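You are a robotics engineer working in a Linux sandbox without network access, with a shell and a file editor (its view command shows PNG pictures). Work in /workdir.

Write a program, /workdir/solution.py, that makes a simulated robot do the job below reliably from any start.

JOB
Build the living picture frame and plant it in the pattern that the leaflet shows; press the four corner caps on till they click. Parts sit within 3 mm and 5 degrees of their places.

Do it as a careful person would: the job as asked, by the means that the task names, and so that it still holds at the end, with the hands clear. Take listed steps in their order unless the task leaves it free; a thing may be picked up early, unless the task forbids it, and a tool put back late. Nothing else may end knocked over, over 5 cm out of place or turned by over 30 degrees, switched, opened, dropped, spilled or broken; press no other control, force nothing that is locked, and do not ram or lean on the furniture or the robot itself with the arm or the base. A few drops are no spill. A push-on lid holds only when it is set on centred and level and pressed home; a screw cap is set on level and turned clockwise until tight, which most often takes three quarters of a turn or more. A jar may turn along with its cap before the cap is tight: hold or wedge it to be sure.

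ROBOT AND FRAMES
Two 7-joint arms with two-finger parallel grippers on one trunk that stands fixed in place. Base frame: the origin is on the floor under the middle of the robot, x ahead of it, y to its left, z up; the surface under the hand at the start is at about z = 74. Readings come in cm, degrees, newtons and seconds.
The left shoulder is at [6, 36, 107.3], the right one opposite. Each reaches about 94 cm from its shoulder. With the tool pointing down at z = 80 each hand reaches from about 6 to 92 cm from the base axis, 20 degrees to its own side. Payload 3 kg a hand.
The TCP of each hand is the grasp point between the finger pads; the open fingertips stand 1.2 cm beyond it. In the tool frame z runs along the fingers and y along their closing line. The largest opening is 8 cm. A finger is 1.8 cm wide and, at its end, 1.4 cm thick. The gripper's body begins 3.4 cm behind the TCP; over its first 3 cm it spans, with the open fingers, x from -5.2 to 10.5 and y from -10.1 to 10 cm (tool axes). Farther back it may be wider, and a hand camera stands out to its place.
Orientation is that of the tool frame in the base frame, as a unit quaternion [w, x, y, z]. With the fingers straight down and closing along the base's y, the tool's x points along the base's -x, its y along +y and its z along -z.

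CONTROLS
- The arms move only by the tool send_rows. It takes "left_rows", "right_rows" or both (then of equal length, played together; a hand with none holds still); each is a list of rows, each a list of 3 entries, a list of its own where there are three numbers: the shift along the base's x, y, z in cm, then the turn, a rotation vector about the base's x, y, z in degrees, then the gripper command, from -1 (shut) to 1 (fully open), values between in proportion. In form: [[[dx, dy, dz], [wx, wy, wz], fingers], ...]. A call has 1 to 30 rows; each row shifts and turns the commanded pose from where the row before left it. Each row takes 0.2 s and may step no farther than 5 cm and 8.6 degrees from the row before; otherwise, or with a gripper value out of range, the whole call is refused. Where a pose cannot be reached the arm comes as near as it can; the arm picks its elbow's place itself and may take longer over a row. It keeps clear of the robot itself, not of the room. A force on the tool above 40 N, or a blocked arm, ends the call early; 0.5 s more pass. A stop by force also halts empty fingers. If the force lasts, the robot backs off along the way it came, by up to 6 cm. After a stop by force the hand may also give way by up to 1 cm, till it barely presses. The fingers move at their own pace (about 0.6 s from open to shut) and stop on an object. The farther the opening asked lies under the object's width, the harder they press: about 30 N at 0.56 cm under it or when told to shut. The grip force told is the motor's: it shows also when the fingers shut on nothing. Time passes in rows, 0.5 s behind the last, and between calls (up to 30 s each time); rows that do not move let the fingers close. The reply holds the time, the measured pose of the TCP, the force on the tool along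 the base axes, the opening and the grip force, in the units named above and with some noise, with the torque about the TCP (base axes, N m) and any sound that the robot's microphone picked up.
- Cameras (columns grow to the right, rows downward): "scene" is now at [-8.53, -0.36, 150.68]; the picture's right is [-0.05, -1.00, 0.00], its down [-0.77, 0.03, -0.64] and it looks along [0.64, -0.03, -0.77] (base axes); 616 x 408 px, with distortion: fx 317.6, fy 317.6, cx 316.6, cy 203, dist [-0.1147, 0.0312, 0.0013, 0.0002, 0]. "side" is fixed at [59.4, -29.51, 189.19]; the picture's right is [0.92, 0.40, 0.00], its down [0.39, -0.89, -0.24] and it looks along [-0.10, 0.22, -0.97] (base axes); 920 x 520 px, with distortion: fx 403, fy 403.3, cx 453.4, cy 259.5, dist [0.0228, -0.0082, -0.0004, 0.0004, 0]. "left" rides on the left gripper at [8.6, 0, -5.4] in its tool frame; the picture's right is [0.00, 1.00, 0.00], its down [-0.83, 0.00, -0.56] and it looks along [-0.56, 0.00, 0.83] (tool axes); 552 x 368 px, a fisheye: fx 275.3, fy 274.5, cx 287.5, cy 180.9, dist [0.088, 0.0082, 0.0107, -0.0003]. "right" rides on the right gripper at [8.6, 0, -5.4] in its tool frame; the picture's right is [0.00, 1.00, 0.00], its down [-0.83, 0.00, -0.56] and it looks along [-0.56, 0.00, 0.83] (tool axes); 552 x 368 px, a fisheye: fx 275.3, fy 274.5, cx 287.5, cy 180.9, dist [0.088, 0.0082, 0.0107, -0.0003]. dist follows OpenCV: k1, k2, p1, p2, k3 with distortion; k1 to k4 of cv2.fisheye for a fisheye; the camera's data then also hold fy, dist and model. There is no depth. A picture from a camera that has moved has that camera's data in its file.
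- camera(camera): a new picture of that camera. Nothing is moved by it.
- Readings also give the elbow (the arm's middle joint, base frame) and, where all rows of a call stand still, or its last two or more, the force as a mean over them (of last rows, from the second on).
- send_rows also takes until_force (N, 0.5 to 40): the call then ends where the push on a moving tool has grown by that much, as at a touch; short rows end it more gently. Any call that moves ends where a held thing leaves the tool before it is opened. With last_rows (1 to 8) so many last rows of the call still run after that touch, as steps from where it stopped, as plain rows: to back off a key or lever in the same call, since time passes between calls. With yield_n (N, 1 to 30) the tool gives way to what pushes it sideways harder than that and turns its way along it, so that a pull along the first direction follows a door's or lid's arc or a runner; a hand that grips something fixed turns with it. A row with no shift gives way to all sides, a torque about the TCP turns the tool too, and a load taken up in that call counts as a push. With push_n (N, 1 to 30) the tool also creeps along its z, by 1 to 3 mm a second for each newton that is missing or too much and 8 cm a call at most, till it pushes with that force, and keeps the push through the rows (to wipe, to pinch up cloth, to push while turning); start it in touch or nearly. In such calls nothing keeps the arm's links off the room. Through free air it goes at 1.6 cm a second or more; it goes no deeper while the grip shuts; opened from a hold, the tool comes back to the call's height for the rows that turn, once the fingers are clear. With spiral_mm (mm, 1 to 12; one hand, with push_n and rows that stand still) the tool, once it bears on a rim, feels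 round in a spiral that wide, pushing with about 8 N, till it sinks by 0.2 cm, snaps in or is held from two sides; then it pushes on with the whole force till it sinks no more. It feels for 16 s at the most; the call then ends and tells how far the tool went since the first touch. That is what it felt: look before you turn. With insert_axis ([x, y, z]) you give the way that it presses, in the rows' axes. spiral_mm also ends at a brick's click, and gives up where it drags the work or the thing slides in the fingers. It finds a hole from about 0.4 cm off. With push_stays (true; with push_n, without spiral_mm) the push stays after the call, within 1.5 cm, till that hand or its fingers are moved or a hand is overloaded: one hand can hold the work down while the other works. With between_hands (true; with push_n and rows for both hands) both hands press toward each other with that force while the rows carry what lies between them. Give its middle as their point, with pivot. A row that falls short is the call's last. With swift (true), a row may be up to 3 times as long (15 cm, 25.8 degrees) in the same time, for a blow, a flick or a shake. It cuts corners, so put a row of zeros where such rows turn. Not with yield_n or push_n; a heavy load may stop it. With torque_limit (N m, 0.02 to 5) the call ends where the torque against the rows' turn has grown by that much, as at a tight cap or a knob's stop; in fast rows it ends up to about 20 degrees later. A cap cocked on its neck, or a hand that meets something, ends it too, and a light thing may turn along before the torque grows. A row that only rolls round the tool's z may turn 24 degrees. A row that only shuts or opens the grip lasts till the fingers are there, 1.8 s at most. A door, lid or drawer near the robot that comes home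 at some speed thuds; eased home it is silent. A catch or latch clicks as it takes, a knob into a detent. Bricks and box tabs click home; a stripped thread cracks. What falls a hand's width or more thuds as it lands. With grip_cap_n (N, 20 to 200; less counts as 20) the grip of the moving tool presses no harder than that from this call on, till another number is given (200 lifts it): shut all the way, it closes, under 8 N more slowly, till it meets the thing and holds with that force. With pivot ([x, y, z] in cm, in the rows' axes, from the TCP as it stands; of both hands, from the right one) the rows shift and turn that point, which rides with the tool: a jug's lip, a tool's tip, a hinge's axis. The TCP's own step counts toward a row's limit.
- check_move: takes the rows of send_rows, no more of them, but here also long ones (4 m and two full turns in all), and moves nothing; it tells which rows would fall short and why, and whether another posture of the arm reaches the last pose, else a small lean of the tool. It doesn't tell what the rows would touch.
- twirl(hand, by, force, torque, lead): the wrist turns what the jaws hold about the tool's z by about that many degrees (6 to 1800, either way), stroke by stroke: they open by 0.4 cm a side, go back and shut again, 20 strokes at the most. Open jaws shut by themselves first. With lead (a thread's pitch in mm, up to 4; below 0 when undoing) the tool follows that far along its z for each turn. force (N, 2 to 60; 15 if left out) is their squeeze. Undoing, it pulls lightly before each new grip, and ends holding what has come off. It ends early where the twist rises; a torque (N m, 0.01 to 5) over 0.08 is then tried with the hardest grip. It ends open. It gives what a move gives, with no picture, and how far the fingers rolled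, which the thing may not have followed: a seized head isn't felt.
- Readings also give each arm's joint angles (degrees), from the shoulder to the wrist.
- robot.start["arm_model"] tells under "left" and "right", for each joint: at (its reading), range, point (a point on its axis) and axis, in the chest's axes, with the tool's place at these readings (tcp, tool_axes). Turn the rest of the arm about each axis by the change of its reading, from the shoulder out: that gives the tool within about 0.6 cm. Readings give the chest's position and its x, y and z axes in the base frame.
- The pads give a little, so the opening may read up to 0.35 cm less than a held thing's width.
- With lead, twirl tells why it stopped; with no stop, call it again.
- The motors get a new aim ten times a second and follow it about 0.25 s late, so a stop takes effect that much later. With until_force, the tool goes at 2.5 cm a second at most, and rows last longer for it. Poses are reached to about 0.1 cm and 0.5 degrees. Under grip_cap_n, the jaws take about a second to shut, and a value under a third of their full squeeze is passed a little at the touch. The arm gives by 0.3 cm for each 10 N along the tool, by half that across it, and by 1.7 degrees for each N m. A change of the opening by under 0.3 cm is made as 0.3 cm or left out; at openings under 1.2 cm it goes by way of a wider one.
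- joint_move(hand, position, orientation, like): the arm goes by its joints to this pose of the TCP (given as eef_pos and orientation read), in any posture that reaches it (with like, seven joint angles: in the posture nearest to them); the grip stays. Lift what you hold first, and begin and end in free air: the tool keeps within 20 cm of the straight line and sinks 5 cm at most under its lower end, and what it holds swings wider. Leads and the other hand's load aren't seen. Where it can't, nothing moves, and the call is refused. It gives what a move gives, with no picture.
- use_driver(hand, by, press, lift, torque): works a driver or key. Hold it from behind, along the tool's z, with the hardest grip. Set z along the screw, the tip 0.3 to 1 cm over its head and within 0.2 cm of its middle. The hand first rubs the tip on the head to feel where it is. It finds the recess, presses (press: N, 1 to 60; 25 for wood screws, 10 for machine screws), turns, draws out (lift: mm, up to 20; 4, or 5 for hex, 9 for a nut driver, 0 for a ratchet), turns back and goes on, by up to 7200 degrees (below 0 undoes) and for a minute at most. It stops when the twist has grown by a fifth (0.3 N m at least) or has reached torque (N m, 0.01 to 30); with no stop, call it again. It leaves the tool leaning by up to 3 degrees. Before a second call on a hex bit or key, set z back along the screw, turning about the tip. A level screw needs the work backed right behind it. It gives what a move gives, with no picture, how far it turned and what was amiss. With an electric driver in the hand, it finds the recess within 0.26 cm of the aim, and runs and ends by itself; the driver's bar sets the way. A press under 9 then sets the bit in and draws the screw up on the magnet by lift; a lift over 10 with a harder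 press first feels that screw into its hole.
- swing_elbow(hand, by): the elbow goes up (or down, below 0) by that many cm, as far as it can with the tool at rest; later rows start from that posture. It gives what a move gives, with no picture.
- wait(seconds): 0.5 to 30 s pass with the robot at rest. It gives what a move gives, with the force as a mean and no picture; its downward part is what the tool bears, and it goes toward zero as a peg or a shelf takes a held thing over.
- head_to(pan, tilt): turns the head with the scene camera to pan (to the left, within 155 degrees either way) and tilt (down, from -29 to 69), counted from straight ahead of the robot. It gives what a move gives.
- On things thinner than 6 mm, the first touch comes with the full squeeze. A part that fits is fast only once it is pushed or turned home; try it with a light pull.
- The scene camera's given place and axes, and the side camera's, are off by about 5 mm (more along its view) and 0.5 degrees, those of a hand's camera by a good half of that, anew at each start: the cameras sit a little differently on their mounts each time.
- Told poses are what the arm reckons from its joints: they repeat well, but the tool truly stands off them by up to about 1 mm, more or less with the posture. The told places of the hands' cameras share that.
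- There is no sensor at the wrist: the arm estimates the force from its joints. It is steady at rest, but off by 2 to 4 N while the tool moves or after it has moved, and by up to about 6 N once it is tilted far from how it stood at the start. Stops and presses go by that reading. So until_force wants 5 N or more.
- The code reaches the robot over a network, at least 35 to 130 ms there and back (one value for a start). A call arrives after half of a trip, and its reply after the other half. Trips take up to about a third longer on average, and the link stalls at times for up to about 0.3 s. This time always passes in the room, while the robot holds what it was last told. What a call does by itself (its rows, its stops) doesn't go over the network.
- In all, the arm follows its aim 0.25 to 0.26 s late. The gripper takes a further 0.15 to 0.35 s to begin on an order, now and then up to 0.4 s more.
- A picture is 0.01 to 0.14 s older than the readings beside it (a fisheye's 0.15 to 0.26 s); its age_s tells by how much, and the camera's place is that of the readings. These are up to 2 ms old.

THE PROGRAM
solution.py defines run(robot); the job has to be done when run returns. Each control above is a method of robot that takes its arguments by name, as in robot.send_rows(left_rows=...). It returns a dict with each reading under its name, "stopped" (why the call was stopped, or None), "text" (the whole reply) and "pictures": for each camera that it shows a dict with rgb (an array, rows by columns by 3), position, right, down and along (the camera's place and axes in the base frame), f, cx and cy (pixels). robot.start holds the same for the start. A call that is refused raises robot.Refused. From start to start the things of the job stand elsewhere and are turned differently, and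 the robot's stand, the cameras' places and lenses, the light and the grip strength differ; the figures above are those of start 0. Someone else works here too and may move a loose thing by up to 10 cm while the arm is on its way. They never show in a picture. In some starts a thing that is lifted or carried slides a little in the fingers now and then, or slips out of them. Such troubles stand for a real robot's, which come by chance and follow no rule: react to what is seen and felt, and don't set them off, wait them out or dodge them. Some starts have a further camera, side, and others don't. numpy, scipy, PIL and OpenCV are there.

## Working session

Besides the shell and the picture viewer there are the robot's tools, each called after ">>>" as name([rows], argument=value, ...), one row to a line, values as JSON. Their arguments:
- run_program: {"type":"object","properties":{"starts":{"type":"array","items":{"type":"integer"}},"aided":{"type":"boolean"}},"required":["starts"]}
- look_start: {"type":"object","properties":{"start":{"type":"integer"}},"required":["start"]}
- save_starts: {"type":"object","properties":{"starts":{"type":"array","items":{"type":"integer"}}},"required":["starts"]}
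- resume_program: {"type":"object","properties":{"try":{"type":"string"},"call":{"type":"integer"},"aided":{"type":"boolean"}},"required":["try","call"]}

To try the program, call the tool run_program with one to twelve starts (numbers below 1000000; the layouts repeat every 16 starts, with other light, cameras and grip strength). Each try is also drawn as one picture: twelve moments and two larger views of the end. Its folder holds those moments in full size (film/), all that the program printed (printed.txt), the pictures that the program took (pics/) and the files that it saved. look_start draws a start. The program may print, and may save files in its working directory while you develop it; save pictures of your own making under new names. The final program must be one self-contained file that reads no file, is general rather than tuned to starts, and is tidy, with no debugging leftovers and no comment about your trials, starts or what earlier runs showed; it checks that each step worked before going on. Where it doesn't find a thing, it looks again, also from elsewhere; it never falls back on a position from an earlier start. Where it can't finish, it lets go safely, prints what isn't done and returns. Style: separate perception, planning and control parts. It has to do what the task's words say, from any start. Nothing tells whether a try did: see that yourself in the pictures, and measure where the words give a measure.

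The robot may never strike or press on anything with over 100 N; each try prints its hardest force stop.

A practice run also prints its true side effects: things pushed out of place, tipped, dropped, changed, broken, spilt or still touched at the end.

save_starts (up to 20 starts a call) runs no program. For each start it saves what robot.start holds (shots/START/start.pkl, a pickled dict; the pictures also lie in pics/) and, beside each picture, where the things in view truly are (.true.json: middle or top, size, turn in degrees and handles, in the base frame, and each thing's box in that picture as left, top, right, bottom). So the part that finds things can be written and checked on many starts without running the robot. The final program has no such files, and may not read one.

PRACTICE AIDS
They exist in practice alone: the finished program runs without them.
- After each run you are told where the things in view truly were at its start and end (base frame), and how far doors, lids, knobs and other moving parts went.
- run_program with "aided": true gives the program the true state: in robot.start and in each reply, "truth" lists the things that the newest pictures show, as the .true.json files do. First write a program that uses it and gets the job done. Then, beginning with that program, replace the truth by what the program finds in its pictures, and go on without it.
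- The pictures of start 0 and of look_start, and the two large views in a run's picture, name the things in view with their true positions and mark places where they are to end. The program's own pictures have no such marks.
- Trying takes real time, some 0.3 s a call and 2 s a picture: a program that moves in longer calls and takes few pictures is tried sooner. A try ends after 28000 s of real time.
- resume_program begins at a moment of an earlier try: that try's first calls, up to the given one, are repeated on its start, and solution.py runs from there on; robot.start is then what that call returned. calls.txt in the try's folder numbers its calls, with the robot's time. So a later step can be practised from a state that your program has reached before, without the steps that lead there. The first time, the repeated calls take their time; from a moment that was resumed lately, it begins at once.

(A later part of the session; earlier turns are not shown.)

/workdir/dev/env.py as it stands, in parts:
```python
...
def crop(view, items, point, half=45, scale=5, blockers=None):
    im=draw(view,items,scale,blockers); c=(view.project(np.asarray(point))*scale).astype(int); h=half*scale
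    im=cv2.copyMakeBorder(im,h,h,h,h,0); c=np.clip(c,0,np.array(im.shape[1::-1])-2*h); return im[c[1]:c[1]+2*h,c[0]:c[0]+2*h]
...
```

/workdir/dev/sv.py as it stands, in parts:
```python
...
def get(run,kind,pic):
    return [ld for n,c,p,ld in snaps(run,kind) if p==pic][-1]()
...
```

>>> run_program(starts=[41,32,55,44,56,59,60,69], aided=true)

```text
start 41: the program ran to its end; ended at 1833 s after 1140 calls; force stops 0; side effects: none; picture: runs/032_start41/film.png
truly, at the start (base frame, cm): long frame side middle [70.0, -19.0, 76.9], turned 0.0 degrees; short frame side middle [76.5, -30.0, 76.9], turned 0.0 degrees; long frame side middle [70.0, -24.5, 76.9], turned 0.0 degrees; short frame side middle [81.6, -45.2, 76.8], turned -120.0 degrees; long divider middle [56.5, 0.5, 76.8], turned -90.0 degrees; short divider middle [59.5, -31.0, 76.6], turned 0.0 degrees; short divider middle [59.5, -35.5, 76.6], turned 0.0 degrees; short divider middle [59.5, -40.0, 76.6], turned 0.0 degrees; purple echeveria plug middle [76.1, 21.4, 77.8], turned -153.0 degrees; blue echeveria plug middle [61.8, 44.2, 77.8], turned -93.0 degrees; golden sedum plug middle [83.3, 32.5, 77.9], turned -89.0 degrees; houseleek plug middle [61.5, 22.4, 77.8], turned -90.0 degrees; houseleek plug middle [53.6, 41.7, 77.8], turned -4.0 degrees; golden sedum plug middle [73.2, 37.8, 77.9], turned -37.0 degrees; blue echeveria plug middle [90.1, 40.5, 77.8], turned -153.0 degrees; purple echeveria plug middle [73.8, 47.7, 77.3], turned 83.0 degrees
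truly, at the end (base frame, cm): long frame side middle [65.8, 0.4, 78.1], turned 90.0 degrees; short frame side middle [72.2, 12.7, 78.1], turned 0.0 degrees; long frame side middle [78.6, 0.5, 78.1], turned 90.0 degrees; short frame side middle [72.2, -11.8, 78.1], turned -180.0 degrees; long divider middle [72.1, 0.6, 77.6], turned -90.0 degrees; short divider middle [72.2, 0.5, 77.8], turned 0.0 degrees; short divider middle [72.2, -5.2, 77.8], turned 0.0 degrees; short divider middle [72.2, 6.4, 77.8], turned 0.0 degrees; purple echeveria plug middle [75.0, 9.3, 79.0], turned -90.0 degrees; blue echeveria plug middle [75.0, 3.5, 79.0], turned 180.0 degrees; golden sedum plug middle [75.0, -2.4, 79.1], turned 180.0 degrees; houseleek plug middle [75.2, -8.1, 79.0], turned 0.0 degrees; houseleek plug middle [69.3, 9.2, 79.0], turned -90.0 degrees; golden sedum plug middle [69.3, 3.5, 79.1], turned 0.0 degrees; blue echeveria plug middle [69.2, -2.4, 79.0], turned 180.0 degrees; purple echeveria plug middle [69.3, -8.1, 79.0], turned 0.0 degrees
The frame is built and planted.

start 32: the program ran to its end; ended at 1035 s after 692 calls; force stops 0; side effects: none; picture: runs/032_start32/film.png
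truly, at the start (base frame, cm): long frame side middle [55.0, -24.0, 76.9], turned 0.0 degrees; short frame side middle [75.6, -44.7, 76.9], turned 178.0 degrees; long frame side middle [55.0, -29.5, 76.9], turned 0.0 degrees; short frame side middle [61.5, -40.2, 76.9], turned 0.0 degrees; long divider middle [41.5, -4.5, 76.8], turned -90.0 degrees; short divider middle [44.5, -36.0, 76.6], turned 0.0 degrees; short divider middle [44.5, -40.5, 76.6], turned 0.0 degrees; short divider middle [44.5, -45.0, 76.6], turned 0.0 degrees; purple echeveria plug middle [56.4, 15.6, 77.8], turned 93.0 degrees; blue echeveria plug middle [41.2, 38.5, 77.8], turned 105.0 degrees; golden sedum plug middle [65.8, 14.0, 77.9], turned 136.0 degrees; houseleek plug middle [46.5, 17.4, 77.8], turned -90.0 degrees; houseleek plug middle [48.9, 36.6, 77.8], turned 134.0 degrees; golden sedum plug middle [46.5, 26.2, 77.9], turned -90.0 degrees; blue echeveria plug middle [67.9, 25.2, 77.8], turned -173.0 degrees; purple echeveria plug middle [70.2, 35.8, 77.8], turned 38.0 degrees
truly, at the end (base frame, cm): long frame side middle [50.7, -4.7, 78.1], turned 90.0 degrees; short frame side middle [57.3, -16.9, 78.1], turned -180.0 degrees; long frame side middle [63.6, -4.6, 78.1], turned 90.0 degrees; short frame side middle [57.1, 7.6, 78.1], turned 0.0 degrees; long divider middle [57.2, -4.6, 77.6], turned -90.0 degrees; short divider middle [57.3, -4.6, 77.8], turned 0.0 degrees; short divider middle [57.2, 1.2, 77.8], turned 0.0 degrees; short divider middle [57.3, -10.4, 77.8], turned 0.0 degrees; purple echeveria plug middle [60.0, 4.1, 79.0], turned 90.0 degrees; blue echeveria plug middle [60.1, -1.8, 79.0], turned 0.0 degrees; golden sedum plug middle [54.3, -1.8, 79.1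], turned 0.0 degrees; houseleek plug middle [60.2, -13.3, 79.0], turned -180.0 degrees; houseleek plug middle [54.2, 4.0, 79.0], turned -180.0 degrees; golden sedum plug middle [60.2, -7.6, 79.1], turned -180.0 degrees; blue echeveria plug middle [54.4, -7.6, 79.0], turned -179.0 degrees; purple echeveria plug middle [54.4, -13.3, 79.0], turned -90.0 degrees
The frame is built and planted.

start 55: the program ran to its end; ended at 1198 s after 826 calls; force stops 0; side effects: none; picture: runs/032_start55/film.png
truly, at the start (base frame, cm): long frame side middle [65.0, -29.0, 76.9], turned 0.0 degrees; short frame side middle [71.5, -40.0, 76.9], turned 0.0 degrees; long frame side middle [65.0, -34.5, 76.9], turned 0.0 degrees; short frame side middle [71.5, -45.2, 76.9], turned 0.0 degrees; long divider middle [51.5, -9.5, 76.8], turned -90.0 degrees; short divider middle [54.5, -41.0, 76.6], turned 0.0 degrees; short divider middle [54.5, -45.5, 76.6], turned 0.0 degrees; short divider middle [54.5, -50.0, 76.6], turned 0.0 degrees; purple echeveria plug middle [78.0, 34.0, 77.8], turned -4.0 degrees; blue echeveria plug middle [50.4, 31.7, 77.8], turned -173.0 degrees; golden sedum plug middle [82.1, 24.8, 77.9], turned 81.0 degrees; houseleek plug middle [67.5, 10.3, 77.8], turned 102.0 degrees; houseleek plug middle [69.9, 29.9, 77.8], turned -5.0 degrees; golden sedum plug middle [56.5, 21.2, 77.9], turned -90.0 degrees; blue echeveria plug middle [59.1, 33.2, 77.8], turned -142.0 degrees; purple echeveria plug middle [75.8, 11.2, 77.8], turned 47.0 degrees
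truly, at the end (base frame, cm): long frame side middle [60.3, -10.2, 78.1], turned 93.0 degrees; short frame side middle [66.2, 2.3, 78.1], turned 3.0 degrees; long frame side middle [73.2, -9.6, 78.1], turned 93.0 degrees; short frame side middle [67.4, -22.2, 78.1], turned 3.0 degrees; long divider middle [66.7, -9.9, 77.6], turned -87.0 degrees; short divider middle [66.7, -9.9, 77.8], turned 3.0 degrees; short divider middle [66.5, -4.1, 77.8], turned 3.0 degrees; short divider middle [66.9, -15.7, 77.8], turned 3.0 degrees; purple echeveria plug middle [64.3, -18.7, 79.0], turned -87.0 degrees; blue echeveria plug middle [64.1, -12.9, 79.0], turned -177.0 degrees; golden sedum plug middle [63.7, -7.2, 79.1], turned 3.0 degrees; houseleek plug middle [70.1, -18.4, 79.0], turned 92.0 degrees; houseleek plug middle [63.5, -1.4, 79.0], turned 3.0 degrees; golden sedum plug middle [69.8, -12.7, 79.1], turned -177.0 degrees; blue echeveria plug middle [69.5, -6.9, 79.0], turned 93.0 degrees; purple echeveria plug middle [69.2, -1.1, 79.0], turned 3.0 degrees
The frame is built and planted.

start 44: the program ran to its end; ended at 1006 s after 669 calls; force stops 0; side effects: none; picture: runs/032_start44/film.png
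truly, at the start (base frame, cm): long frame side middle [65.0, -24.0, 76.9], turned 0.0 degrees; short frame side middle [71.5, -35.0, 76.9], turned 0.0 degrees; long frame side middle [65.0, -29.5, 76.9], turned 0.0 degrees; short frame side middle [71.5, -40.2, 76.9], turned 0.0 degrees; long divider middle [51.5, -4.5, 76.8], turned -90.0 degrees; short divider middle [54.5, -36.0, 76.6], turned 0.0 degrees; short divider middle [54.5, -40.5, 76.6], turned 0.0 degrees; short divider middle [54.5, -45.0, 76.6], turned 0.0 degrees; purple echeveria plug middle [69.8, 17.3, 77.8], turned -91.0 degrees; blue echeveria plug middle [53.0, 35.0, 77.8], turned -120.0 degrees; golden sedum plug middle [82.8, 27.6, 77.9], turned 65.0 degrees; houseleek plug middle [56.5, 17.4, 77.8], turned -90.0 degrees; houseleek plug middle [71.9, 37.5, 77.8], turned 98.0 degrees; golden sedum plug middle [77.5, 13.6, 77.9], turned -76.0 degrees; blue echeveria plug middle [66.0, 26.2, 77.8], turned -90.0 degrees; purple echeveria plug middle [74.3, 25.7, 77.8], turned -151.0 degrees
truly, at the end (base frame, cm): long frame side middle [60.7, -4.4, 78.1], turned 90.0 degrees; short frame side middle [67.1, 7.8, 78.1], turned 0.0 degrees; long frame side middle [73.6, -4.4, 78.1], turned 90.0 degrees; short frame side middle [67.2, -16.7, 78.1], turned 0.0 degrees; long divider middle [67.2, -4.4, 77.6], turned -90.0 degrees; short divider middle [67.2, -4.4, 77.8], turned 0.0 degrees; short divider middle [67.1, 1.4, 77.8], turned 1.0 degrees; short divider middle [67.2, -10.2, 77.8], turned 1.0 degrees; purple echeveria plug middle [64.4, -13.1, 79.0], turned 180.0 degrees; blue echeveria plug middle [64.4, -7.3, 79.0], turned -180.0 degrees; golden sedum plug middle [70.1, -7.3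, 79.1], turned 1.0 degrees; houseleek plug middle [64.3, 4.3, 79.0], turned -90.0 degrees; houseleek plug middle [70.2, -13.1, 79.0], turned 1.0 degrees; golden sedum plug middle [64.3, -1.5, 79.1], turned -180.0 degrees; blue echeveria plug middle [70.1, -1.4, 79.0], turned -180.0 degrees; purple echeveria plug middle [70.0, 4.3, 79.0], turned -179.0 degrees
The frame is built and planted.

start 56: the program ran to its end; ended at 1053 s after 694 calls; force stops 0; side effects: none; picture: runs/032_start56/film.png
truly, at the start (base frame, cm): long frame side middle [60.0, -19.0, 76.9], turned 0.0 degrees; short frame side middle [79.9, -32.3, 76.9], turned -107.0 degrees; long frame side middle [60.0, -24.5, 76.9], turned 0.0 degrees; short frame side middle [66.5, -35.2, 76.9], turned 0.0 degrees; long divider middle [46.5, 0.5, 76.8], turned -90.0 degrees; short divider middle [49.5, -31.0, 76.6], turned 0.0 degrees; short divider middle [49.5, -35.5, 76.6], turned 0.0 degrees; short divider middle [49.5, -40.0, 76.6], turned 0.0 degrees; purple echeveria plug middle [44.8, 45.3, 77.8], turned -52.0 degrees; blue echeveria plug middle [53.7, 42.4, 77.8], turned 34.0 degrees; golden sedum plug middle [72.3, 28.2, 77.9], turned -76.0 degrees; houseleek plug middle [64.3, 22.1, 77.8], turned -157.0 degrees; houseleek plug middle [65.8, 28.9, 77.8], turned -87.0 degrees; golden sedum plug middle [51.5, 31.2, 77.9], turned -90.0 degrees; blue echeveria plug middle [79.4, 32.2, 77.8], turned -153.0 degrees; purple echeveria plug middle [72.6, 41.0, 77.8], turned 156.0 degrees
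truly, at the end (base frame, cm): long frame side middle [55.9, 0.3, 78.1], turned 90.0 degrees; short frame side middle [62.3, -12.0, 78.1], turned 180.0 degrees; long frame side middle [68.8, 0.3, 78.1], turned 90.0 degrees; short frame side middle [62.3, 12.5, 78.1], turned 0.0 degrees; long divider middle [62.4, 0.3, 77.6], turned -90.0 degrees; short divider middle [62.4, 0.3, 77.8], turned 0.0 degrees; short divider middle [62.4, 6.1, 77.8], turned 0.0 degrees; short divider middle [62.3, -5.6, 77.8], turned 0.0 degrees; purple echeveria plug middle [65.3, 9.0, 79.0], turned -90.0 degrees; blue echeveria plug middle [65.3, 3.1, 79.0], turned -90.0 degrees; golden sedum plug middle [59.5, 3.1, 79.1], turned -180.0 degrees; houseleek plug middle [65.2, -8.4, 79.0], turned -180.0 degrees; houseleek plug middle [59.5, 8.9, 79.0], turned -90.0 degrees; golden sedum plug middle [65.3, -2.6, 79.1], turned 180.0 degrees; blue echeveria plug middle [59.6, -2.7, 79.0], turned -180.0 degrees; purple echeveria plug middle [59.4, -8.4, 79.0], turned 90.0 degrees
The frame is built and planted.

start 59: the program ran to its end; ended at 1075 s after 711 calls; force stops 0; side effects: none; picture: runs/032_start59/film.png
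truly, at the start (base frame, cm): long frame side middle [55.0, -19.0, 76.9], turned 0.0 degrees; short frame side middle [61.5, -30.0, 76.9], turned 0.0 degrees; long frame side middle [55.0, -24.5, 76.9], turned 0.0 degrees; short frame side middle [61.5, -35.2, 76.9], turned 0.0 degrees; long divider middle [41.5, 0.5, 76.8], turned -90.0 degrees; short divider middle [44.5, -31.0, 76.6], turned 0.0 degrees; short divider middle [44.5, -35.5, 76.6], turned 0.0 degrees; short divider middle [44.5, -40.0, 76.6], turned 0.0 degrees; purple echeveria plug middle [62.9, 18.4, 77.8], turned 163.0 degrees; blue echeveria plug middle [48.5, 43.2, 77.8], turned 100.0 degrees; golden sedum plug middle [73.0, 39.0, 77.9], turned 92.0 degrees; houseleek plug middle [46.5, 22.4, 77.8], turned -90.0 degrees; houseleek plug middle [40.2, 39.8, 77.8], turned -9.0 degrees; golden sedum plug middle [64.5, 40.2, 77.9], turned -178.0 degrees; blue echeveria plug middle [55.4, 47.0, 77.4], turned -177.0 degrees; purple echeveria plug middle [71.6, 27.9, 77.8], turned 176.0 degrees
truly, at the end (base frame, cm): long frame side middle [50.7, 0.5, 78.1], turned 90.0 degrees; short frame side middle [57.1, 12.8, 78.1], turned 0.0 degrees; long frame side middle [63.6, 0.5, 78.1], turned 90.0 degrees; short frame side middle [57.2, -11.8, 78.1], turned 0.0 degrees; long divider middle [57.2, 0.6, 77.6], turned -90.0 degrees; short divider middle [57.1, 6.3, 77.8], turned 1.0 degrees; short divider middle [57.2, -5.2, 77.8], turned 1.0 degrees; short divider middle [57.1, 0.5, 77.8], turned 0.0 degrees; purple echeveria plug middle [54.5, -8.2, 79.0], turned -180.0 degrees; blue echeveria plug middle [60.1, 3.4, 79.0], turned 0.0 degrees; golden sedum plug middle [60.0, -2.4, 79.1], turned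 1.0 degrees; houseleek plug middle [60.1, -8.2, 79.0], turned -180.0 degrees; houseleek plug middle [54.2, 9.2, 79.0], turned 0.0 degrees; golden sedum plug middle [54.3, 3.4, 79.1], turned 91.0 degrees; blue echeveria plug middle [54.3, -2.4, 79.0], turned 90.0 degrees; purple echeveria plug middle [60.0, 9.2, 79.0], turned -179.0 degrees
The frame is built and planted.

start 60: the program ran to its end; ended at 943 s after 655 calls; force stops 0; side effects: none; picture: runs/032_start60/film.png
truly, at the start (base frame, cm): long frame side middle [65.0, -24.0, 76.9], turned 0.0 degrees; short frame side middle [71.5, -35.0, 76.9], turned 0.0 degrees; long frame side middle [65.0, -29.5, 76.9], turned 0.0 degrees; short frame side middle [71.5, -40.2, 76.9], turned 0.0 degrees; long divider middle [51.5, -4.5, 76.8], turned -90.0 degrees; short divider middle [54.5, -36.0, 76.6], turned 0.0 degrees; short divider middle [54.5, -40.5, 76.6], turned 0.0 degrees; short divider middle [54.5, -45.0, 76.6], turned 0.0 degrees; purple echeveria plug middle [69.8, 17.3, 77.8], turned -91.0 degrees; blue echeveria plug middle [53.0, 35.0, 77.8], turned -120.0 degrees; golden sedum plug middle [82.8, 27.6, 77.9], turned 65.0 degrees; houseleek plug middle [56.5, 17.4, 77.8], turned -90.0 degrees; houseleek plug middle [71.9, 37.5, 77.8], turned 98.0 degrees; golden sedum plug middle [77.5, 13.6, 77.9], turned -76.0 degrees; blue echeveria plug middle [66.0, 26.2, 77.8], turned -90.0 degrees; purple echeveria plug middle [74.3, 25.7, 77.8], turned -151.0 degrees
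truly, at the end (base frame, cm): long frame side middle [60.7, -4.5, 78.1], turned 90.0 degrees; short frame side middle [67.1, 7.7, 78.1], turned 0.0 degrees; long frame side middle [73.6, -4.5, 78.1], turned 90.0 degrees; short frame side middle [67.2, -16.8, 78.1], turned 0.0 degrees; long divider middle [67.2, -4.5, 77.6], turned -90.0 degrees; short divider middle [67.1, 1.3, 77.8], turned 1.0 degrees; short divider middle [67.2, -10.3, 77.8], turned 0.0 degrees; short divider middle [67.1, -4.5, 77.8], turned 0.0 degrees; purple echeveria plug middle [70.1, 4.2, 79.0], turned -90.0 degrees; blue echeveria plug middle [64.3, -7.5, 79.0], turned -179.0 degrees; golden sedum plug middle [70.1, -7.6, 79.1], turned 1.0 degrees; houseleek plug middle [64.3, 4.1, 79.0], turned -89.0 degrees; houseleek plug middle [70.2, -13.3, 79.0], turned 1.0 degrees; golden sedum plug middle [64.5, -1.6, 79.1], turned -179.0 degrees; blue echeveria plug middle [70.0, -1.6, 79.0], turned -180.0 degrees; purple echeveria plug middle [64.3, -13.2, 79.0], turned 90.0 degrees
The frame is built and planted.

start 69: the program ran to its end; ended at 1233 s after 806 calls; force stops 0; side effects: none; picture: runs/032_start69/film.png
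truly, at the start (base frame, cm): long frame side middle [60.0, -14.0, 76.9], turned 0.0 degrees; short frame side middle [66.5, -25.0, 76.9], turned 0.0 degrees; long frame side middle [60.0, -19.5, 76.9], turned 0.0 degrees; short frame side middle [66.5, -30.2, 76.9], turned 0.0 degrees; long divider middle [46.5, 5.5, 76.8], turned -90.0 degrees; short divider middle [49.5, -26.0, 76.6], turned 0.0 degrees; short divider middle [49.5, -30.5, 76.6], turned 0.0 degrees; short divider middle [49.5, -35.0, 76.6], turned 0.0 degrees; purple echeveria plug middle [68.8, 26.7, 77.8], turned -98.0 degrees; blue echeveria plug middle [45.4, 51.9, 77.5], turned 142.0 degrees; golden sedum plug middle [57.1, 52.6, 77.5], turned -57.0 degrees; houseleek plug middle [61.7, 29.1, 77.8], turned 3.0 degrees; houseleek plug middle [79.5, 35.7, 77.8], turned 67.0 degrees; golden sedum plug middle [67.1, 43.7, 77.9], turned 17.0 degrees; blue echeveria plug middle [69.8, 52.2, 77.5], turned -110.0 degrees; purple echeveria plug middle [64.2, 36.2, 77.8], turned -3.0 degrees
truly, at the end (base frame, cm): long frame side middle [55.6, 5.4, 78.1], turned 90.0 degrees; short frame side middle [62.0, 17.7, 78.1], turned 0.0 degrees; long frame side middle [68.5, 5.4, 78.1], turned 90.0 degrees; short frame side middle [62.1, -6.8, 78.1], turned 0.0 degrees; long divider middle [62.1, 5.5, 77.6], turned -90.0 degrees; short divider middle [62.1, 11.3, 77.8], turned 1.0 degrees; short divider middle [62.1, -0.3, 77.8], turned 0.0 degrees; short divider middle [62.1, 5.5, 77.8], turned 0.0 degrees; purple echeveria plug middle [59.3, -3.2, 79.0], turned -90.0 degrees; blue echeveria plug middle [65.0, 8.4, 79.0], turned 0.0 degrees; golden sedum plug middle [59.3, 8.4, 79.1], turned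 -180.0 degrees; houseleek plug middle [64.9, -3.2, 79.0], turned -90.0 degrees; houseleek plug middle [59.2, 14.2, 79.0], turned 90.0 degrees; golden sedum plug middle [65.0, 2.6, 79.1], turned -90.0 degrees; blue echeveria plug middle [59.1, 2.6, 79.0], turned -90.0 degrees; purple echeveria plug middle [64.9, 14.2, 79.0], turned 90.0 degrees
The frame is built and planted.
```

```bash
cd /workdir; python3 dev/judge.py 032; python3 dev/pe2.py 032 | tail -8; grep -hE 'Mishap' runs/032_*/trace.txt | sed 's/\[[^]]*\] //' | sed 's/at x.*board//' | sort | uniq -c; grep -h drift runs/032_*/trace.txt | awk '{print $NF}' | sort -n | uniq -c | tr '\n' ' '; cat dev/judge.py
```

```text
032_start32 1034s long frame 0.10 0.0 0 0|short frame 0.06 0.0 0 0|long div 0.04 0.0 0 0|short div 0.11 0.0 0 0|plug 0.12 0.1 1 0
032_start41 1832s long frame 0.08 0.0 0 0|short frame 0.08 0.0 0 0|long div 0.14 0.0 0 0|short div 0.12 0.0 0 0|plug 0.16 0.1 0 0
032_start44 1006s long frame 0.09 0.0 0 0|short frame 0.07 0.0 0 0|long div 0.05 0.0 0 0|short div 0.05 0.0 1 0|plug 0.13 0.1 1 0
032_start55 1198s long frame 0.07 0.0 0 0|short frame 0.12 0.0 0 0|long div 0.05 0.0 0 0|short div 0.11 0.0 0 0|plug 0.14 0.1 1 0
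032_start56 1053s long frame 0.06 0.0 0 0|short frame 0.08 0.0 0 0|long div 0.06 0.0 0 0|short div 0.08 0.0 0 0|plug 0.16 0.1 0 0
032_start59 1074s long frame 0.06 0.0 0 0|short frame 0.11 0.0 0 0|long div 0.10 0.0 0 0|short div 0.09 0.0 1 0|plug 0.21 0.1 1 0
032_start60 942s long frame 0.08 0.0 0 0|short frame 0.07 0.0 0 0|long div 0.05 0.0 0 0|short div 0.06 0.0 1 0|plug 0.26 0.1 1 0
032_start69 1233s long frame 0.08 0.0 0 0|short frame 0.06 0.0 0 0|long div 0.05 0.0 0 0|short div 0.06 0.0 1 0|plug 0.15 0.1 0 0
64 plugs mean [0.03 0.01] sd [0.07 0.06] largest [0.14 0.14 0.15 0.16 0.16 0.19 0.21 0.26]
0.10 032_start44 [ 2.9 -8.7] [0.1  0.02] 0 l off 0.6 z 1.8 yaw -90 tilt 20 [-0.05  0.03 -0.03  0.01 -0.    0.03]
0.10 032_start69 [-2.9 -2.9] [-0.08  0.05] 0 r off 0.0 z 1.8 yaw 90 tilt 0 [-0.05 -0.01 -0.   -0.    0.   -0.02]
0.09 032_start32 [2.9 2.9] [ 0.02 -0.09] 0 l off 0.0 z 1.8 yaw -90 tilt 0 [-0.04  0.01 -0.04  0.    0.    0.12]
0.09 032_start55 [-2.9 -8.7] [0.06 0.06] 0 l off 0.3 z 1.8 yaw -87 tilt 10 [-0.01  0.01 -0.01  0.    0.    0.03]
0.09 032_start41 [-2.9 -2.9] [-0.08  0.02] 0 l off 0.6 z 1.8 yaw -0 tilt 20 [-0.02  0.01  0.06 -0.    0.   -0.  ]
tilt 0 5 48 0.095 0.26
tilt 5 15 11 0.096 0.19
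tilt 15 25 5 0.116 0.16
      3 Mishap: the blue plug  may hang askew and has to be taken anew.
      5 Mishap: the cap slipped out of the fingers.
      1 Mishap: the fingers did not close on the cap.
      1 Mishap: the fingers did not close on the plug.
      1 Mishap: the gold plug  may hang askew and has to be taken anew.
      1 Mishap: the green plug  may hang askew and has to be taken anew.
      2 Mishap: the plug is no longer where it was.
      7 Mishap: the plug slipped out of the fingers.
      2 Mishap: the purple plug  may hang askew and has to be taken anew.
      1 Mishap: the short side  does not sit in its place.
     85 0.0       6 0.5      28 1.0       2 1.2       6 1.4       1 1.5       1 2.1       1 4.5       1 5.0 # usage: judge.py prefix... ; misfit of every part against the frame's own pose (aided runs: last truth; others: results/*.txt)
import sys,re,os; sys.path.insert(0,'/workdir/dev')
import pickle, glob, numpy as np
np.set_printoptions(precision=2, suppress=True, linewidth=200)
def log(run):
    f=open(run+'/log.pkl','rb'); L=[]
    while True:
        try: L.append(pickle.load(f))
        except EOFError: return L
SP={'long frame':([(6.4,0),(-6.4,0)],78.1,(1,.5)),'short frame':([(0,12.2),(0,-12.2)],78.1,(.7,1)),'long div':([(0,0)],77.6,(1,.3)),'short div':([(0,0),(0,5.8),(0,-5.8)],77.8,(.7,.5)),'plug':([(x,y) for x in (2.9,-2.9) for y in (8.7,2.9,-2.9,-8.7)],79.03,(0,0))}
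def misfits(T):
    c=np.mean([t['centre'] for t in T if 'frame side' in t['name']],0)[:2]; rows=[]
    for n,(spots,z,w) in SP.items():
        for t in T:
            if n in t['name']:
                p=np.array(t['centre'][:2])-c; s=min(np.array(spots),key=lambda s:np.linalg.norm(p-s)); rows.append((n,t,s,p-s,np.array(w),z))
    J=lambda s:np.array([[1,0,-s[1]],[0,1,s[0]]])
    x=np.linalg.lstsq(np.concatenate([J(s)*w[:,None] for n,t,s,d,w,z in rows]),np.concatenate([d*w for n,t,s,d,w,z in rows]),rcond=None)[0]
    return [(n,t,s,d-J(s)@x,t['centre'][2]-z,abs((t['yaw']-np.degrees(x[2])+45)%90-45)) for n,t,s,d,w,z in rows]
if __name__=='__main__':
  P=[]
  for run in sorted(sum((glob.glob(f'/workdir/runs/{a}*') for a in sys.argv[1:]),[])):
    L=log(run); T=L[-1][2].get('truth')
    if not T or 'built and planted' not in open(run+'/trace.txt').read(): print(run[14:],'not done'); continue
    M=misfits(T['things'] if isinstance(T,dict) else T); P+=[m[3] for m in M if m[0]=='plug']
    print(run[14:],'%.0fs'%(L[-2][2].get('time',0)),'|'.join(f"{n} "+'%.2f %.1f %.0f %.0f'%tuple(np.abs([(np.linalg.norm(m[3]),m[4],m[5],m[1].get('tilt',0)) for m in M if m[0]==n]).max(0)) for n in SP))
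  P=np.array(P); print(len(P),'plugs mean',P.mean(0),'sd',P.std(0),'largest',np.sort(np.linalg.norm(P,axis=1))[-8:])/workdir/dev/pe2.py:18: RuntimeWarning: Mean of empty slice.
  for lo,hi in ((0,5),(5,15),(15,25),(25,50)): k=(t>=lo)&(t<hi); print('tilt',lo,hi,k.sum(),np.sqrt((e[k]**2).mean()).round(3),e[k].max().round(2))
numpy/_core/_methods.py:144: RuntimeWarning: invalid value encountered in scalar divide
  ret = ret.dtype.type(ret / rcount)
Traceback (most recent call last):
  File "/workdir/dev/pe2.py", line 18, in <module>
    for lo,hi in ((0,5),(5,15),(15,25),(25,50)): k=(t>=lo)&(t<hi); print('tilt',lo,hi,k.sum(),np.sqrt((e[k]**2).mean()).round(3),e[k].max().round(2))
                                                                                                                                 ~~~~~~~~^^
ValueError: zero-size array to reduction operation maximum which has no identity
```

```bash
cd /workdir; grep -nE 'PLAN|search|Mishap|Stopped' runs/032_start41/trace.txt | cut -c1-200 | sed -n 4,90p
```

```text
23:[108 p26 191s] PLAN 0.9s long side [70.0, -19.0, 76.9] t0 -> long side at x -6.5, y 0.0 of the board r c1.2 o4.2 k0 g[7.7, -0.0, 0.9] yaw -0>90 tilt 0>0
35:[140 p31 239s] PLAN 0.8s short side [76.5, -29.9, 76.9] t0 -> short side at x 0.0, y 12.3 of the board r c2.1 o4.2 k0 g[-2.3, 0.0, 0.9] yaw -0>-0 tilt 10>10
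48:[177 p37 294s] PLAN 0.4s short side [81.5, -45.2, 76.7] t10 -> short side at x 0.0, y -12.3 of the board r c1.5 o4.2 k0 g[0.7, 0.0, 0.9] yaw 60>-0 tilt 10>0
60:[208 p42 341s] PLAN 0.6s cap [87.8, -29.4, 75.7] t0 -> cap at x 6.4, y 12.2 of the board r c8.5 o4.0 k0 g[-0.0, -0.0, 1.0] yaw 4>30 tilt 30>30
68:[234 p44 380s] PLAN 0.3s cap [91.2, -35.3, 75.7] t0 -> cap at x 6.4, y -12.2 of the board r c7.5 o4.0 k0 g[0.0, 0.0, 1.0] yaw -5>30 tilt 30>30
76:[260 p46 419s] PLAN 11.2s None
77:[271 p49 445s] search 1.1s dropped [] new ['cap [90.5, -45.8, 74.7] t0'] missing ['cap'] MB 278
78:[283 p53 462s] search 1.7s dropped [] new ['cap [52.2, -45.6, 74.7] t0'] missing [] MB 278
81:[296 p57 485s] search 0.3s dropped [] new [] missing [] MB 278
82:[296 p57 485s] PLAN 0.8s cap [52.2, -45.6, 74.7] t0 -> cap at x -6.4, y 12.2 of the board r c2.7 o4.0 k0 g[-0.1, -0.2, 0.8] yaw 86>45 tilt 0>0
86:[308 p58 513s] Mishap: the cap slipped out of the fingers.
87:[322 p62 532s] search 1.5s dropped [] new ['cap [52.3, -25.8, 75.8] t90'] missing [] MB 278
88:[322 p62 532s] PLAN 3.0s cap [52.3, -25.8, 75.8] t90 -> None r c7.8 o4.0 k0 g[0.0, 0.9, 0.5] yaw -21>135 tilt 30>30
90:[330 p63 551s] Mishap: the fingers did not close on the cap.
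92:[345 p67 572s] search 1.6s dropped [] new ['cap [61.2, -23.4, 75.8] t90'] missing [] MB 278
93:[345 p67 572s] PLAN 2.8s cap [61.2, -23.4, 75.8] t90 -> None r c7.6 o4.0 k0 g[0.0, 0.9, 0.5] yaw 27>135 tilt 30>30
99:[358 p68 596s] Mishap: the cap slipped out of the fingers.
102:[374 p72 616s] search 1.6s dropped [] new ['cap [58.8, -23.1, 75.7] t147'] missing [] MB 278
103:[374 p72 616s] PLAN 3.6s cap [58.8, -23.1, 75.7] t147 -> None r c4.0 o4.0 k0 g[-0.5, 0.5, -0.8] yaw 42>45 tilt 7>20
109:[408 p78 670s] search 1.6s dropped [] new ['cap [63.1, -20.9, 75.6] t180'] missing [] MB 284
110:[408 p78 670s] PLAN 3.8s cap [63.1, -20.9, 75.6] t180 -> None r c8.5 o4.0 k0 g[0.4, -0.0, -0.9] yaw -67>-0 tilt 40>20
115:[440 p84 727s] search 1.8s dropped [] new ['cap [64.7, -20.3, 75.6] t180'] missing [] MB 299
116:[440 p84 727s] PLAN 4.1s cap [64.7, -20.3, 75.6] t180 -> None r c8.5 o4.0 k0 g[0.2, 0.4, -0.9] yaw -60>-0 tilt 40>20
121:[474 p90 788s] search 1.5s dropped [] new ['cap [64.6, -20.3, 75.7] t180'] missing [] MB 299
122:[474 p90 788s] PLAN 3.5s cap [64.6, -20.3, 75.7] t180 -> None r c8.5 o4.0 k0 g[-0.4, 0.0, -0.9] yaw -59>-0 tilt 40>20
126:[484 p91 811s] Mishap: the cap slipped out of the fingers.
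129:[499 p95 832s] search 1.5s dropped [] new ['cap [64.5, -19.9, 75.6] t180'] missing [] MB 299
130:[499 p95 832s] PLAN 3.6s cap [64.5, -19.9, 75.6] t180 -> None r c8.9 o4.0 k0 g[-0.5, -0.5, -1.0] yaw -75>45 tilt 50>10
134:[510 p96 859s] Mishap: the cap slipped out of the fingers.
136:[524 p100 878s] search 1.6s dropped [] new ['cap [66.9, -17.9, 75.8] t90'] missing [] MB 299
137:[524 p100 878s] PLAN 3.3s cap [66.9, -17.9, 75.8] t90 -> None r c11.8 o4.0 k0 g[-0.0, -1.0, 0.3] yaw 15>-45 tilt 30>30
141:[556 p106 934s] search 1.5s dropped [] new ['cap [64.2, -20.8, 75.6] t0'] missing [] MB 299
142:[556 p106 934s] PLAN 1.5s cap [64.2, -20.8, 75.6] t0 -> cap at x -6.4, y 12.2 of the board r c2.2 o4.0 k0 g[0.1, -0.1, 0.8] yaw 22>45 tilt 10>10
150:[582 p108 974s] PLAN 3.5s cap [90.5, -45.8, 74.7] t0 -> None r c10.1 o4.0 k0 g[0.2, -0.0, 1.8] yaw -8>-23 tilt 25>25
154:[613 p114 1027s] search 1.3s dropped [] new ['cap [77.7, -32.3, 75.6] t0'] missing [] MB 299
155:[613 p114 1027s] PLAN 0.6s cap [77.7, -32.3, 75.6] t0 -> cap at x -6.4, y -12.2 of the board r c1.4 o4.0 k0 g[0.0, -0.0, 0.8] yaw 3>15 tilt 0>0
163:[638 p116 1065s] PLAN 0.9s long divider [56.5, 0.6, 76.8] t0 -> long divider at x 0.0, y 0.0 of the board l c0.6 o3.0 k0 g[3.5, -0.0, 0.9] yaw -90>-90 tilt 0>0
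173:[666 p120 1110s] PLAN 1.1s short divider [59.4, -31.0, 76.6] t0 -> short divider at x 0.0, y 0.0 of the board r c0.9 o3.0 k0 g[2.1, -0.0, 0.9] yaw -0>-0 tilt 0>0
184:[699 p125 1163s] PLAN 0.7s short divider [59.4, -40.0, 76.6] t0 -> short divider at x 0.0, y 5.8 of the board r c1.5 o3.0 k0 g[2.3, -0.0, 0.9] yaw -0>-0 tilt 10>10
195:[731 p130 1214s] PLAN 0.4s short divider [59.4, -35.5, 76.6] t0 -> short divider at x 0.0, y -5.8 of the board r c0.6 o3.0 k0 g[2.1, 0.0, 0.9] yaw -0>-0 tilt 0>0
205:[759 p134 1257s] PLAN 0.2s purple plug [76.1, 21.4, 76.4] t0 -> purple plug at x 2.9, y 8.7 of the board l c0.8 o6.7 k0 g[0.0, 0.0, 1.8] yaw -63>-0 tilt 0>0
216:[791 p140 1305s] PLAN 0.2s blue plug [61.8, 44.3, 76.4] t0 -> blue plug at x 2.9, y 2.9 of the board l c1.4 o6.7 k0 g[0.3, -0.0, 1.8] yaw -4>-90 tilt 10>10
220:[804 p142 1326s] Mishap: the plug slipped out of the fingers.
222:[818 p146 1346s] search 1.6s dropped [] new ['blue plug [64.5, 36.5, 76.4] t0'] missing [] MB 299
223:[818 p146 1346s] PLAN 0.2s blue plug [64.5, 36.5, 76.4] t0 -> blue plug at x 2.9, y 2.9 of the board l c1.6 o6.7 k0 g[-0.0, 0.0, 1.8] yaw -36>-90 tilt 0>0
233:[846 p151 1387s] PLAN 0.2s gold plug [83.3, 32.5, 76.4] t0 -> gold plug at x 2.9, y -2.9 of the board l c2.3 o6.7 k0 g[-0.3, 0.0, 1.8] yaw -0>-90 tilt 10>10
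243:[874 p156 1428s] PLAN 0.2s green plug [61.5, 22.4, 76.4] t0 -> green plug at x 2.9, y -8.7 of the board l c4.3 o6.7 k0 g[0.6, -0.0, 1.8] yaw -90>-0 tilt 20>20
254:[903 p161 1469s] PLAN 0.1s green plug [53.6, 41.8, 76.4] t0 -> green plug at x -2.9, y 8.7 of the board l c0.7 o6.7 k0 g[-0.0, -0.0, 1.8] yaw -4>-0 tilt 0>0
260:[922 p164 1500s] Mishap: the green plug at x -2.9, y 8.7 of the board may hang askew and has to be taken anew.
263:[929 p165 1509s] Mishap: the plug slipped out of the fingers.
267:[943 p169 1528s] search 1.0s dropped [] new ['green plug [61.2, 4.9, 77.4] t66'] missing [] MB 299
268:[943 p169 1528s] PLAN 0.1s gold plug [73.2, 37.8, 76.4] t0 -> gold plug at x -2.9, y 2.9 of the board l c0.7 o6.7 k0 g[-0.0, 0.0, 1.8] yaw -37>-0 tilt 0>0
278:[970 p174 1573s] PLAN 0.1s blue plug [90.1, 40.5, 76.4] t0 -> blue plug at x -2.9, y -2.9 of the board l c5.4 o6.7 k0 g[0.0, 0.6, 1.8] yaw 26>-0 tilt 20>20
288:[998 p179 1614s] PLAN 0.1s purple plug [73.8, 47.2, 76.1] t15 -> purple plug at x -2.9, y -8.7 of the board l c2.7 o6.7 k0 g[0.0, 0.3, 1.8] yaw 84>-0 tilt 5>10
295:[1020 p182 1650s] Mishap: the purple plug at x -2.9, y -8.7 of the board may hang askew and has to be taken anew.
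297:[1044 p187 1686s] search 1.3s dropped [] new ['purple plug [63.9, 25.7, 76.4] t0'] missing [] MB 299
298:[1044 p187 1686s] PLAN 0.2s purple plug [63.9, 25.7, 76.4] t0 -> purple plug at x -2.9, y -8.7 of the board l c2.5 o6.7 k0 g[-0.0, -0.3, 1.8] yaw -15>-0 tilt 10>10
308:[1072 p192 1726s] PLAN 1.5s green plug [61.2, 4.9, 77.4] t66 -> None l c8.9 o5.2 k0 g[0.0, 1.5, 0.1] yaw -141>-135 tilt 4>40
314:[1106 p198 1782s] search 1.5s dropped [] new ['green plug [59.0, 0.9, 76.4] t0'] missing [] MB 334
315:[1106 p198 1782s] PLAN 0.2s green plug [59.0, 0.9, 76.4] t0 -> green plug at x -2.9, y 8.7 of the board l c2.4 o6.7 k0 g[0.0, 0.0, 1.8] yaw -49>-90 tilt 0>0
```

```bash
cd /workdir; sed -n 82,142p runs/032_start41/trace.txt | grep -vE 'board \[|among' | cut -c1-170; cat dev/lg.py; cat dev/sv.py
```

```text
[296 p57 485s] PLAN 0.8s cap [52.2, -45.6, 74.7] t0 -> cap at x -6.4, y 12.2 of the board r c2.7 o4.0 k0 g[-0.1, -0.2, 0.8] yaw 86>45 tilt 0>0
[300 p58 499s]   track True [-0.03  0.03 -0.    0.01 -0.01 -0.31] sup 0.96
[305 p58 507s]   hold 1.68
[308 p58 513s] !! [] stopped in row 8 (right hand): the held thing left the tool; the commanded pose is now the measured one
[308 p58 513s] Mishap: the cap slipped out of the fingers.
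[322 p62 532s] search 1.5s dropped [] new ['cap [52.3, -25.8, 75.8] t90'] missing [] MB 278
[322 p62 532s] PLAN 3.0s cap [52.3, -25.8, 75.8] t90 -> None r c7.8 o4.0 k0 g[0.0, 0.9, 0.5] yaw -21>135 tilt 30>30
[325 p63 542s]   track True [ 0.04 -0.    0.07  0.   -1.13 -0.  ] sup 0.96
[330 p63 551s] Mishap: the fingers did not close on the cap.
[342 p66 568s]   elbow right 28.8 28.8
[345 p67 572s] search 1.6s dropped [] new ['cap [61.2, -23.4, 75.8] t90'] missing [] MB 278
[345 p67 572s] PLAN 2.8s cap [61.2, -23.4, 75.8] t90 -> None r c7.6 o4.0 k0 g[0.0, 0.9, 0.5] yaw 27>135 tilt 30>30
[346 p67 578s]   elbow right 38.9 38.9
[347 p67 579s]   elbow right 38.9 38.9
[351 p68 584s]   track True [ 0.08 -0.   -0.    0.    0.59  0.  ] sup 0.93
[356 p68 592s]   hold 1.66
[358 p68 596s] !! [] stopped in row 6 (right hand): the held thing left the tool; the commanded pose is now the measured one
[358 p68 596s] Mishap: the cap slipped out of the fingers.
[360 p68 598s]   elbow right 38.0 21.7
[364 p69 603s]   elbow right 26.1 12.9
[374 p72 616s] search 1.6s dropped [] new ['cap [58.8, -23.1, 75.7] t147'] missing [] MB 278
[374 p72 616s] PLAN 3.6s cap [58.8, -23.1, 75.7] t147 -> None r c4.0 o4.0 k0 g[-0.5, 0.5, -0.8] yaw 42>45 tilt 7>20
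[378 p73 626s]   track True [ 0.04 -0.12 -0.03 -4.94 -6.69 -0.69] sup 0.90
[383 p73 634s]   hold 1.68
[388 p74 641s]   held [ 0.01  0.02  0.01 -0.4  -0.27  0.02] sup 0.83
[401 p76 661s]   elbow right 27.0 27.0
[405 p77 666s]   elbow right 32.0 32.0
[408 p78 670s] search 1.6s dropped [] new ['cap [63.1, -20.9, 75.6] t180'] missing [] MB 284
[408 p78 670s] PLAN 3.8s cap [63.1, -20.9, 75.6] t180 -> None r c8.5 o4.0 k0 g[0.4, -0.0, -0.9] yaw -67>-0 tilt 40>20
[411 p79 681s]   track True [-0.02 -0.08 -0.    0.    0.    0.71] sup 0.97
[416 p79 689s]   hold 1.72
[421 p80 698s]   held [-0.01  0.03 -0.01 -0.16 -0.02  0.09] sup 0.88
[428 p80 710s]   elbow right 22.6 17.3
[440 p84 727s] search 1.8s dropped [] new ['cap [64.7, -20.3, 75.6] t180'] missing [] MB 299
[440 p84 727s] PLAN 4.1s cap [64.7, -20.3, 75.6] t180 -> None r c8.5 o4.0 k0 g[0.2, 0.4, -0.9] yaw -60>-0 tilt 40>20
[444 p85 741s]   track True [ 0.07 -0.02 -0.   -0.   -0.    1.4 ] sup 0.98
[449 p85 750s]   hold 1.66
[454 p86 758s]   held [-0.01  0.03 -0.   -0.28  0.11 -0.03] sup 0.90
[461 p86 769s]   elbow right 22.1 16.8
[474 p90 788s] search 1.5s dropped [] new ['cap [64.6, -20.3, 75.7] t180'] missing [] MB 299
[474 p90 788s] PLAN 3.5s cap [64.6, -20.3, 75.7] t180 -> None r c8.5 o4.0 k0 g[-0.4, 0.0, -0.9] yaw -59>-0 tilt 40>20
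[477 p91 800s]   track True [-0.    0.03 -0.   -0.    0.01 -0.25] sup 0.98
[482 p91 808s]   hold 1.68
[484 p91 811s] !! [] stopped in row 5 (right hand): the held thing left the tool; the commanded pose is now the measured one
[484 p91 811s] Mishap: the cap slipped out of the fingers.
[492 p93 822s]   elbow right 25.1 25.1
[496 p94 827s]   elbow right 22.2 22.2
[499 p95 832s] search 1.5s dropped [] new ['cap [64.5, -19.9, 75.6] t180'] missing [] MB 299
[499 p95 832s] PLAN 3.6s cap [64.5, -19.9, 75.6] t180 -> None r c8.9 o4.0 k0 g[-0.5, -0.5, -1.0] yaw -75>45 tilt 50>10
[502 p96 844s]   track True [-0.04  0.01 -0.    0.    0.    0.11] sup 0.93
[507 p96 852s]   hold 1.66
[510 p96 859s] !! ['heard: thud'] stopped in row 15 (right hand): the held thing left the tool; the commanded pose is now the measured one
[510 p96 859s] Mishap: the cap slipped out of the fingers.
[518 p98 870s]   elbow right 29.6 6.8
[524 p100 878s] search 1.6s dropped [] new ['cap [66.9, -17.9, 75.8] t90'] missing [] MB 299
[524 p100 878s] PLAN 3.3s cap [66.9, -17.9, 75.8] t90 -> None r c11.8 o4.0 k0 g[-0.0, -1.0, 0.3] yaw 15>-45 tilt 30>30
[527 p101 888s]   track True [ 0.03 -0.    0.09  0.   -0.19 -0.  ] sup 0.93
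[532 p101 896s]   hold 1.66
[537 p102 904s]   held [-0.02  0.01 -0.01 -0.32  0.03  0.09] sup 0.85
[556 p106 934s] search 1.5s dropped [] new ['cap [64.2, -20.8, 75.6] t0'] missing [] MB 299
[556 p106 934s] PLAN 1.5s cap [64.2, -20.8, 75.6] t0 -> cap at x -6.4, y 12.2 of the board r c2.2 o4.0 k0 g[0.1, -0.1, 0.8] yaw 22>45 tilt 10>10
import sys; sys.path.insert(0,'/workdir/dev')
import pickle, glob, numpy as np
from scipy.spatial.transform import Rotation
np.set_printoptions(precision=2, suppress=True, linewidth=200)
run=glob.glob(f'/workdir/runs/{sys.argv[1]}')[-1]; a,b=int(sys.argv[2]),int(sys.argv[3]); h=sys.argv[4] if len(sys.argv)>4 else 'right'
f=open(run+'/log.pkl','rb'); L=[]
while True:
    try: L.append(pickle.load(f))
    except EOFError: break
for n in range(a,min(b+1,len(L))):
    name,kw,r=L[n]
    if h+'_eef_pos' not in r: print(n,name); continue
    rows=kw.get(h+'_rows'); s=np.sum([x[0] for x in rows],0) if rows else ''
    R=Rotation.from_quat(np.roll(r[h+'_orientation'],-1))*Rotation.from_euler('y',180,degrees=True).inv()
    extra=(np.array(r[h+'_joint angles']).round(), np.array(r[h+'_elbow']).round()) if len(sys.argv)>5 else ('F',np.array(r[h+'_ft_force']),'w',r[h+'_grip_width'])
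    print(n,name[:4],'%.1f'%r['time'],s,np.array(r[h+'_eef_pos']),R.as_rotvec(degrees=True).round(1),*extra,(r.get('stopped') or '')[:20],r.get('text','')[:20])
"""sv.py run:kind:pic ... -> /tmp/a.png, the snapshot's prior pose drawn"""
from env import *
def get(run,kind,pic):
    return [ld for n,c,p,ld in snaps(run,kind) if p==pic][-1]()
if __name__=='__main__':
  ims=[]
  for a in sys.argv[1:]:
    run,kind,pic=a.split(':'); run=run if '_' in run else '020_start'+run; A=get(run,kind,int(pic)); sc=A[0]
    if kind=='board_in':
        views,board=A[1:3]; un=A[3] if len(A)>3 else Boxes(); bl=boxes_of(p for p in sc.parts if p in sc.loose or not p.kind.is_slat).grown(.25)+un
        im=draw(views[0],[(sc.assembly,board)],2,bl)
    elif kind in('track','track_held'): im=draw(A[2],[(A[1].kind,A[1].pose)],2,sc.blockers(A[1]) if kind=='track' else Boxes())
    elif kind=='examine': im=draw(A[3][-1],[(A[1].kind,A[4]@A[1].pose)],2,sc.blockers(A[2]).grown(-.05))
    else: im=draw(A[2],[(p.kind,p.pose) for p in sc.parts],2)
    im=cv2.resize(im,None,fx=.7,fy=.7,interpolation=cv2.INTER_AREA); cv2.putText(im,a,(5,20),0,.6,(255,255,255),2); ims.append(im)
  ims+=[ims[0]*0]*(len(ims)%2)
  cv2.imwrite('/tmp/a.png',np.vstack([np.hstack(ims[i:i+2]) for i in range(0,len(ims),2)]))
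```

```bash
cd /workdir; python3 dev/lg.py 032_start41 325 331; python3 dev/lg.py 032_start41 352 358; python3 dev/lg.py 032_start41 478 484;  python3 dev/lg.py 032_start41 503 510; cd dev; python3 - <<'E'
from sv import *
ims=[]
for p in (63,68,73,91):
    A=get('032_start41','track',p); ims.append(crop(A[2],[(A[1].kind,A[1].pose)],A[1].place,35,4))
for p in (74,80,86,102):
    A=get('032_start41','track_held',p); ims.append(crop(A[2],[(A[1].kind,A[1].pose)],A[1].place,35,4))
cv2.imwrite('/tmp/a.png',np.vstack([np.hstack(ims[:4]),np.hstack(ims[4:])]))
E
```

```text
325 camera
326 send 543.6 [-0.28  0.09 -0.64] [ 55.48 -27.02  81.6 ] [  5.6  29.9 -21.9] F [1.5 0.9 0.8] w 4.0  
327 send 546.6 [-2.33  0.96 -4.44] [ 53.22 -26.12  77.12] [  6.3  29.5 -21.6] F [0.1 0.3 1.9] w 4.0  
328 send 548.1 [-0.35  0.17 -0.48] [ 52.82 -25.95  76.66] [  5.6  29.5 -21.2] F [0.5 0.3 1.7] w 4.0  
329 send 549.4 [0. 0. 0.] [ 52.84 -25.96  76.65] [  5.5  30.  -21.3] F [0.6 0.2 1.7] w 0.0  
330 wait 550.6  [ 52.84 -25.96  76.65] [  5.5  30.  -21.3] F [0.6 0.1 1.7] w 0.0  
331 send 552.1 [0. 0. 0.] [ 52.84 -25.96  76.65] [  5.5  30.  -21.3] F [0.6 0.  1.5] w 1.0  
352 send 585.1 [-0.48 -0.09 -0.71] [ 64.14 -21.92  81.51] [-7.  29.4 26.4] F [ 2.  -1.   0.9] w 3.96  
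353 send 588.2 [-2.23 -1.08 -4.36] [ 61.9  -22.86  77.18] [-7.  29.5 26.9] F [ 0.9 -0.1  1.5] w 3.96  
354 send 589.7 [-0.25 -0.28 -0.55] [ 61.7  -23.12  76.65] [-7.6 29.5 26.8] F [0.9 0.7 2.3] w 3.96  
355 send 591.0 [0. 0. 0.] [ 61.7  -23.11  76.65] [-7.6 29.5 26.8] F [0.9 0.6 2.2] w 1.66  
356 wait 592.2  [ 61.7  -23.11  76.65] [-7.6 29.5 26.8] F [1.  0.6 2.2] w 1.66  
357 send 593.8 [0.  0.  1.8] [ 61.7  -23.13  78.45] [-7.6 29.5 26.8] F [ 0.5 -0.6 -0.4] w 1.66  
358 send 595.7 [0.   0.   7.46] [ 61.66 -23.1   85.87] [-7.6 29.5 26.8] F [ 0.8 -1.  -0.2] w 0.0 stopped in row 6 (ri 
478 send 801.0 [-0.26  0.49 -0.66] [ 66.78 -23.76  80.85] [ 20.1  36.5 -55.7] F [0.6 1.  1.8] w 4.0  
479 send 804.1 [-1.75  2.78 -3.8 ] [ 65.   -20.96  77.08] [ 20.4  36.4 -56.3] F [1.1 0.  2.2] w 4.0  
480 send 805.5 [-0.18  0.31 -0.49] [ 64.81 -20.66  76.56] [ 20.2  36.3 -55.9] F [1.1 0.3 2.4] w 4.0  
481 send 806.8 [0. 0. 0.] [ 64.82 -20.67  76.55] [ 20.2  36.3 -55.9] F [1.3 0.3 2.5] w 1.68  
482 wait 808.0  [ 64.82 -20.67  76.55] [ 20.2  36.3 -55.9] F [1.1 0.3 2.5] w 1.68  
483 send 809.7 [0.  0.  1.8] [ 64.81 -20.65  78.4 ] [ 20.2  36.3 -55.9] F [0.8 0.6 1.5] w 1.68  
484 send 811.3 [0.   0.   7.35] [ 64.79 -20.6   84.11] [ 20.1  36.5 -55.7] F [0.8 1.9 1.4] w 0.0 stopped in row 5 (ri 
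503 send 844.8 [-0.17  0.62 -0.43] [ 65.83 -24.78  80.24] [ 32.7  42.6 -70. ] F [1.1 1.4 2.4] w 4.0  
504 send 847.9 [-1.    3.74 -3.26] [ 64.81 -21.03  77.04] [ 32.8  42.5 -70.5] F [-0.7  0.5  2.2] w 4.0  
505 send 849.3 [-0.1   0.43 -0.45] [ 64.74 -20.65  76.6 ] [ 32.7  42.6 -70. ] F [-1.   2.6  2.1] w 4.0  
506 send 850.6 [0. 0. 0.] [ 64.73 -20.66  76.59] [ 32.7  42.6 -70. ] F [-0.8  2.4  2. ] w 1.66  
507 wait 851.9  [ 64.74 -20.66  76.6 ] [ 32.7  42.6 -70. ] F [-0.9  2.5  2. ] w 1.66  
508 send 853.5 [0.  0.  1.8] [ 64.7  -20.65  78.36] [ 32.7  42.6 -70. ] F [0.9 2.  0.5] w 1.66  
509 send 855.4 [0.   0.   7.48] [ 64.65 -20.69  85.81] [ 32.7  42.5 -70.1] F [-0.1  1.9  0.7] w 1.66  
510 send 858.9 [-1.23  0.07  0.66] [ 63.82 -20.59  86.51] [16.8 -4.3 14.7] F [0.6 1.1 1.7] w 0.0 stopped in row 15 (r heard: thud
```

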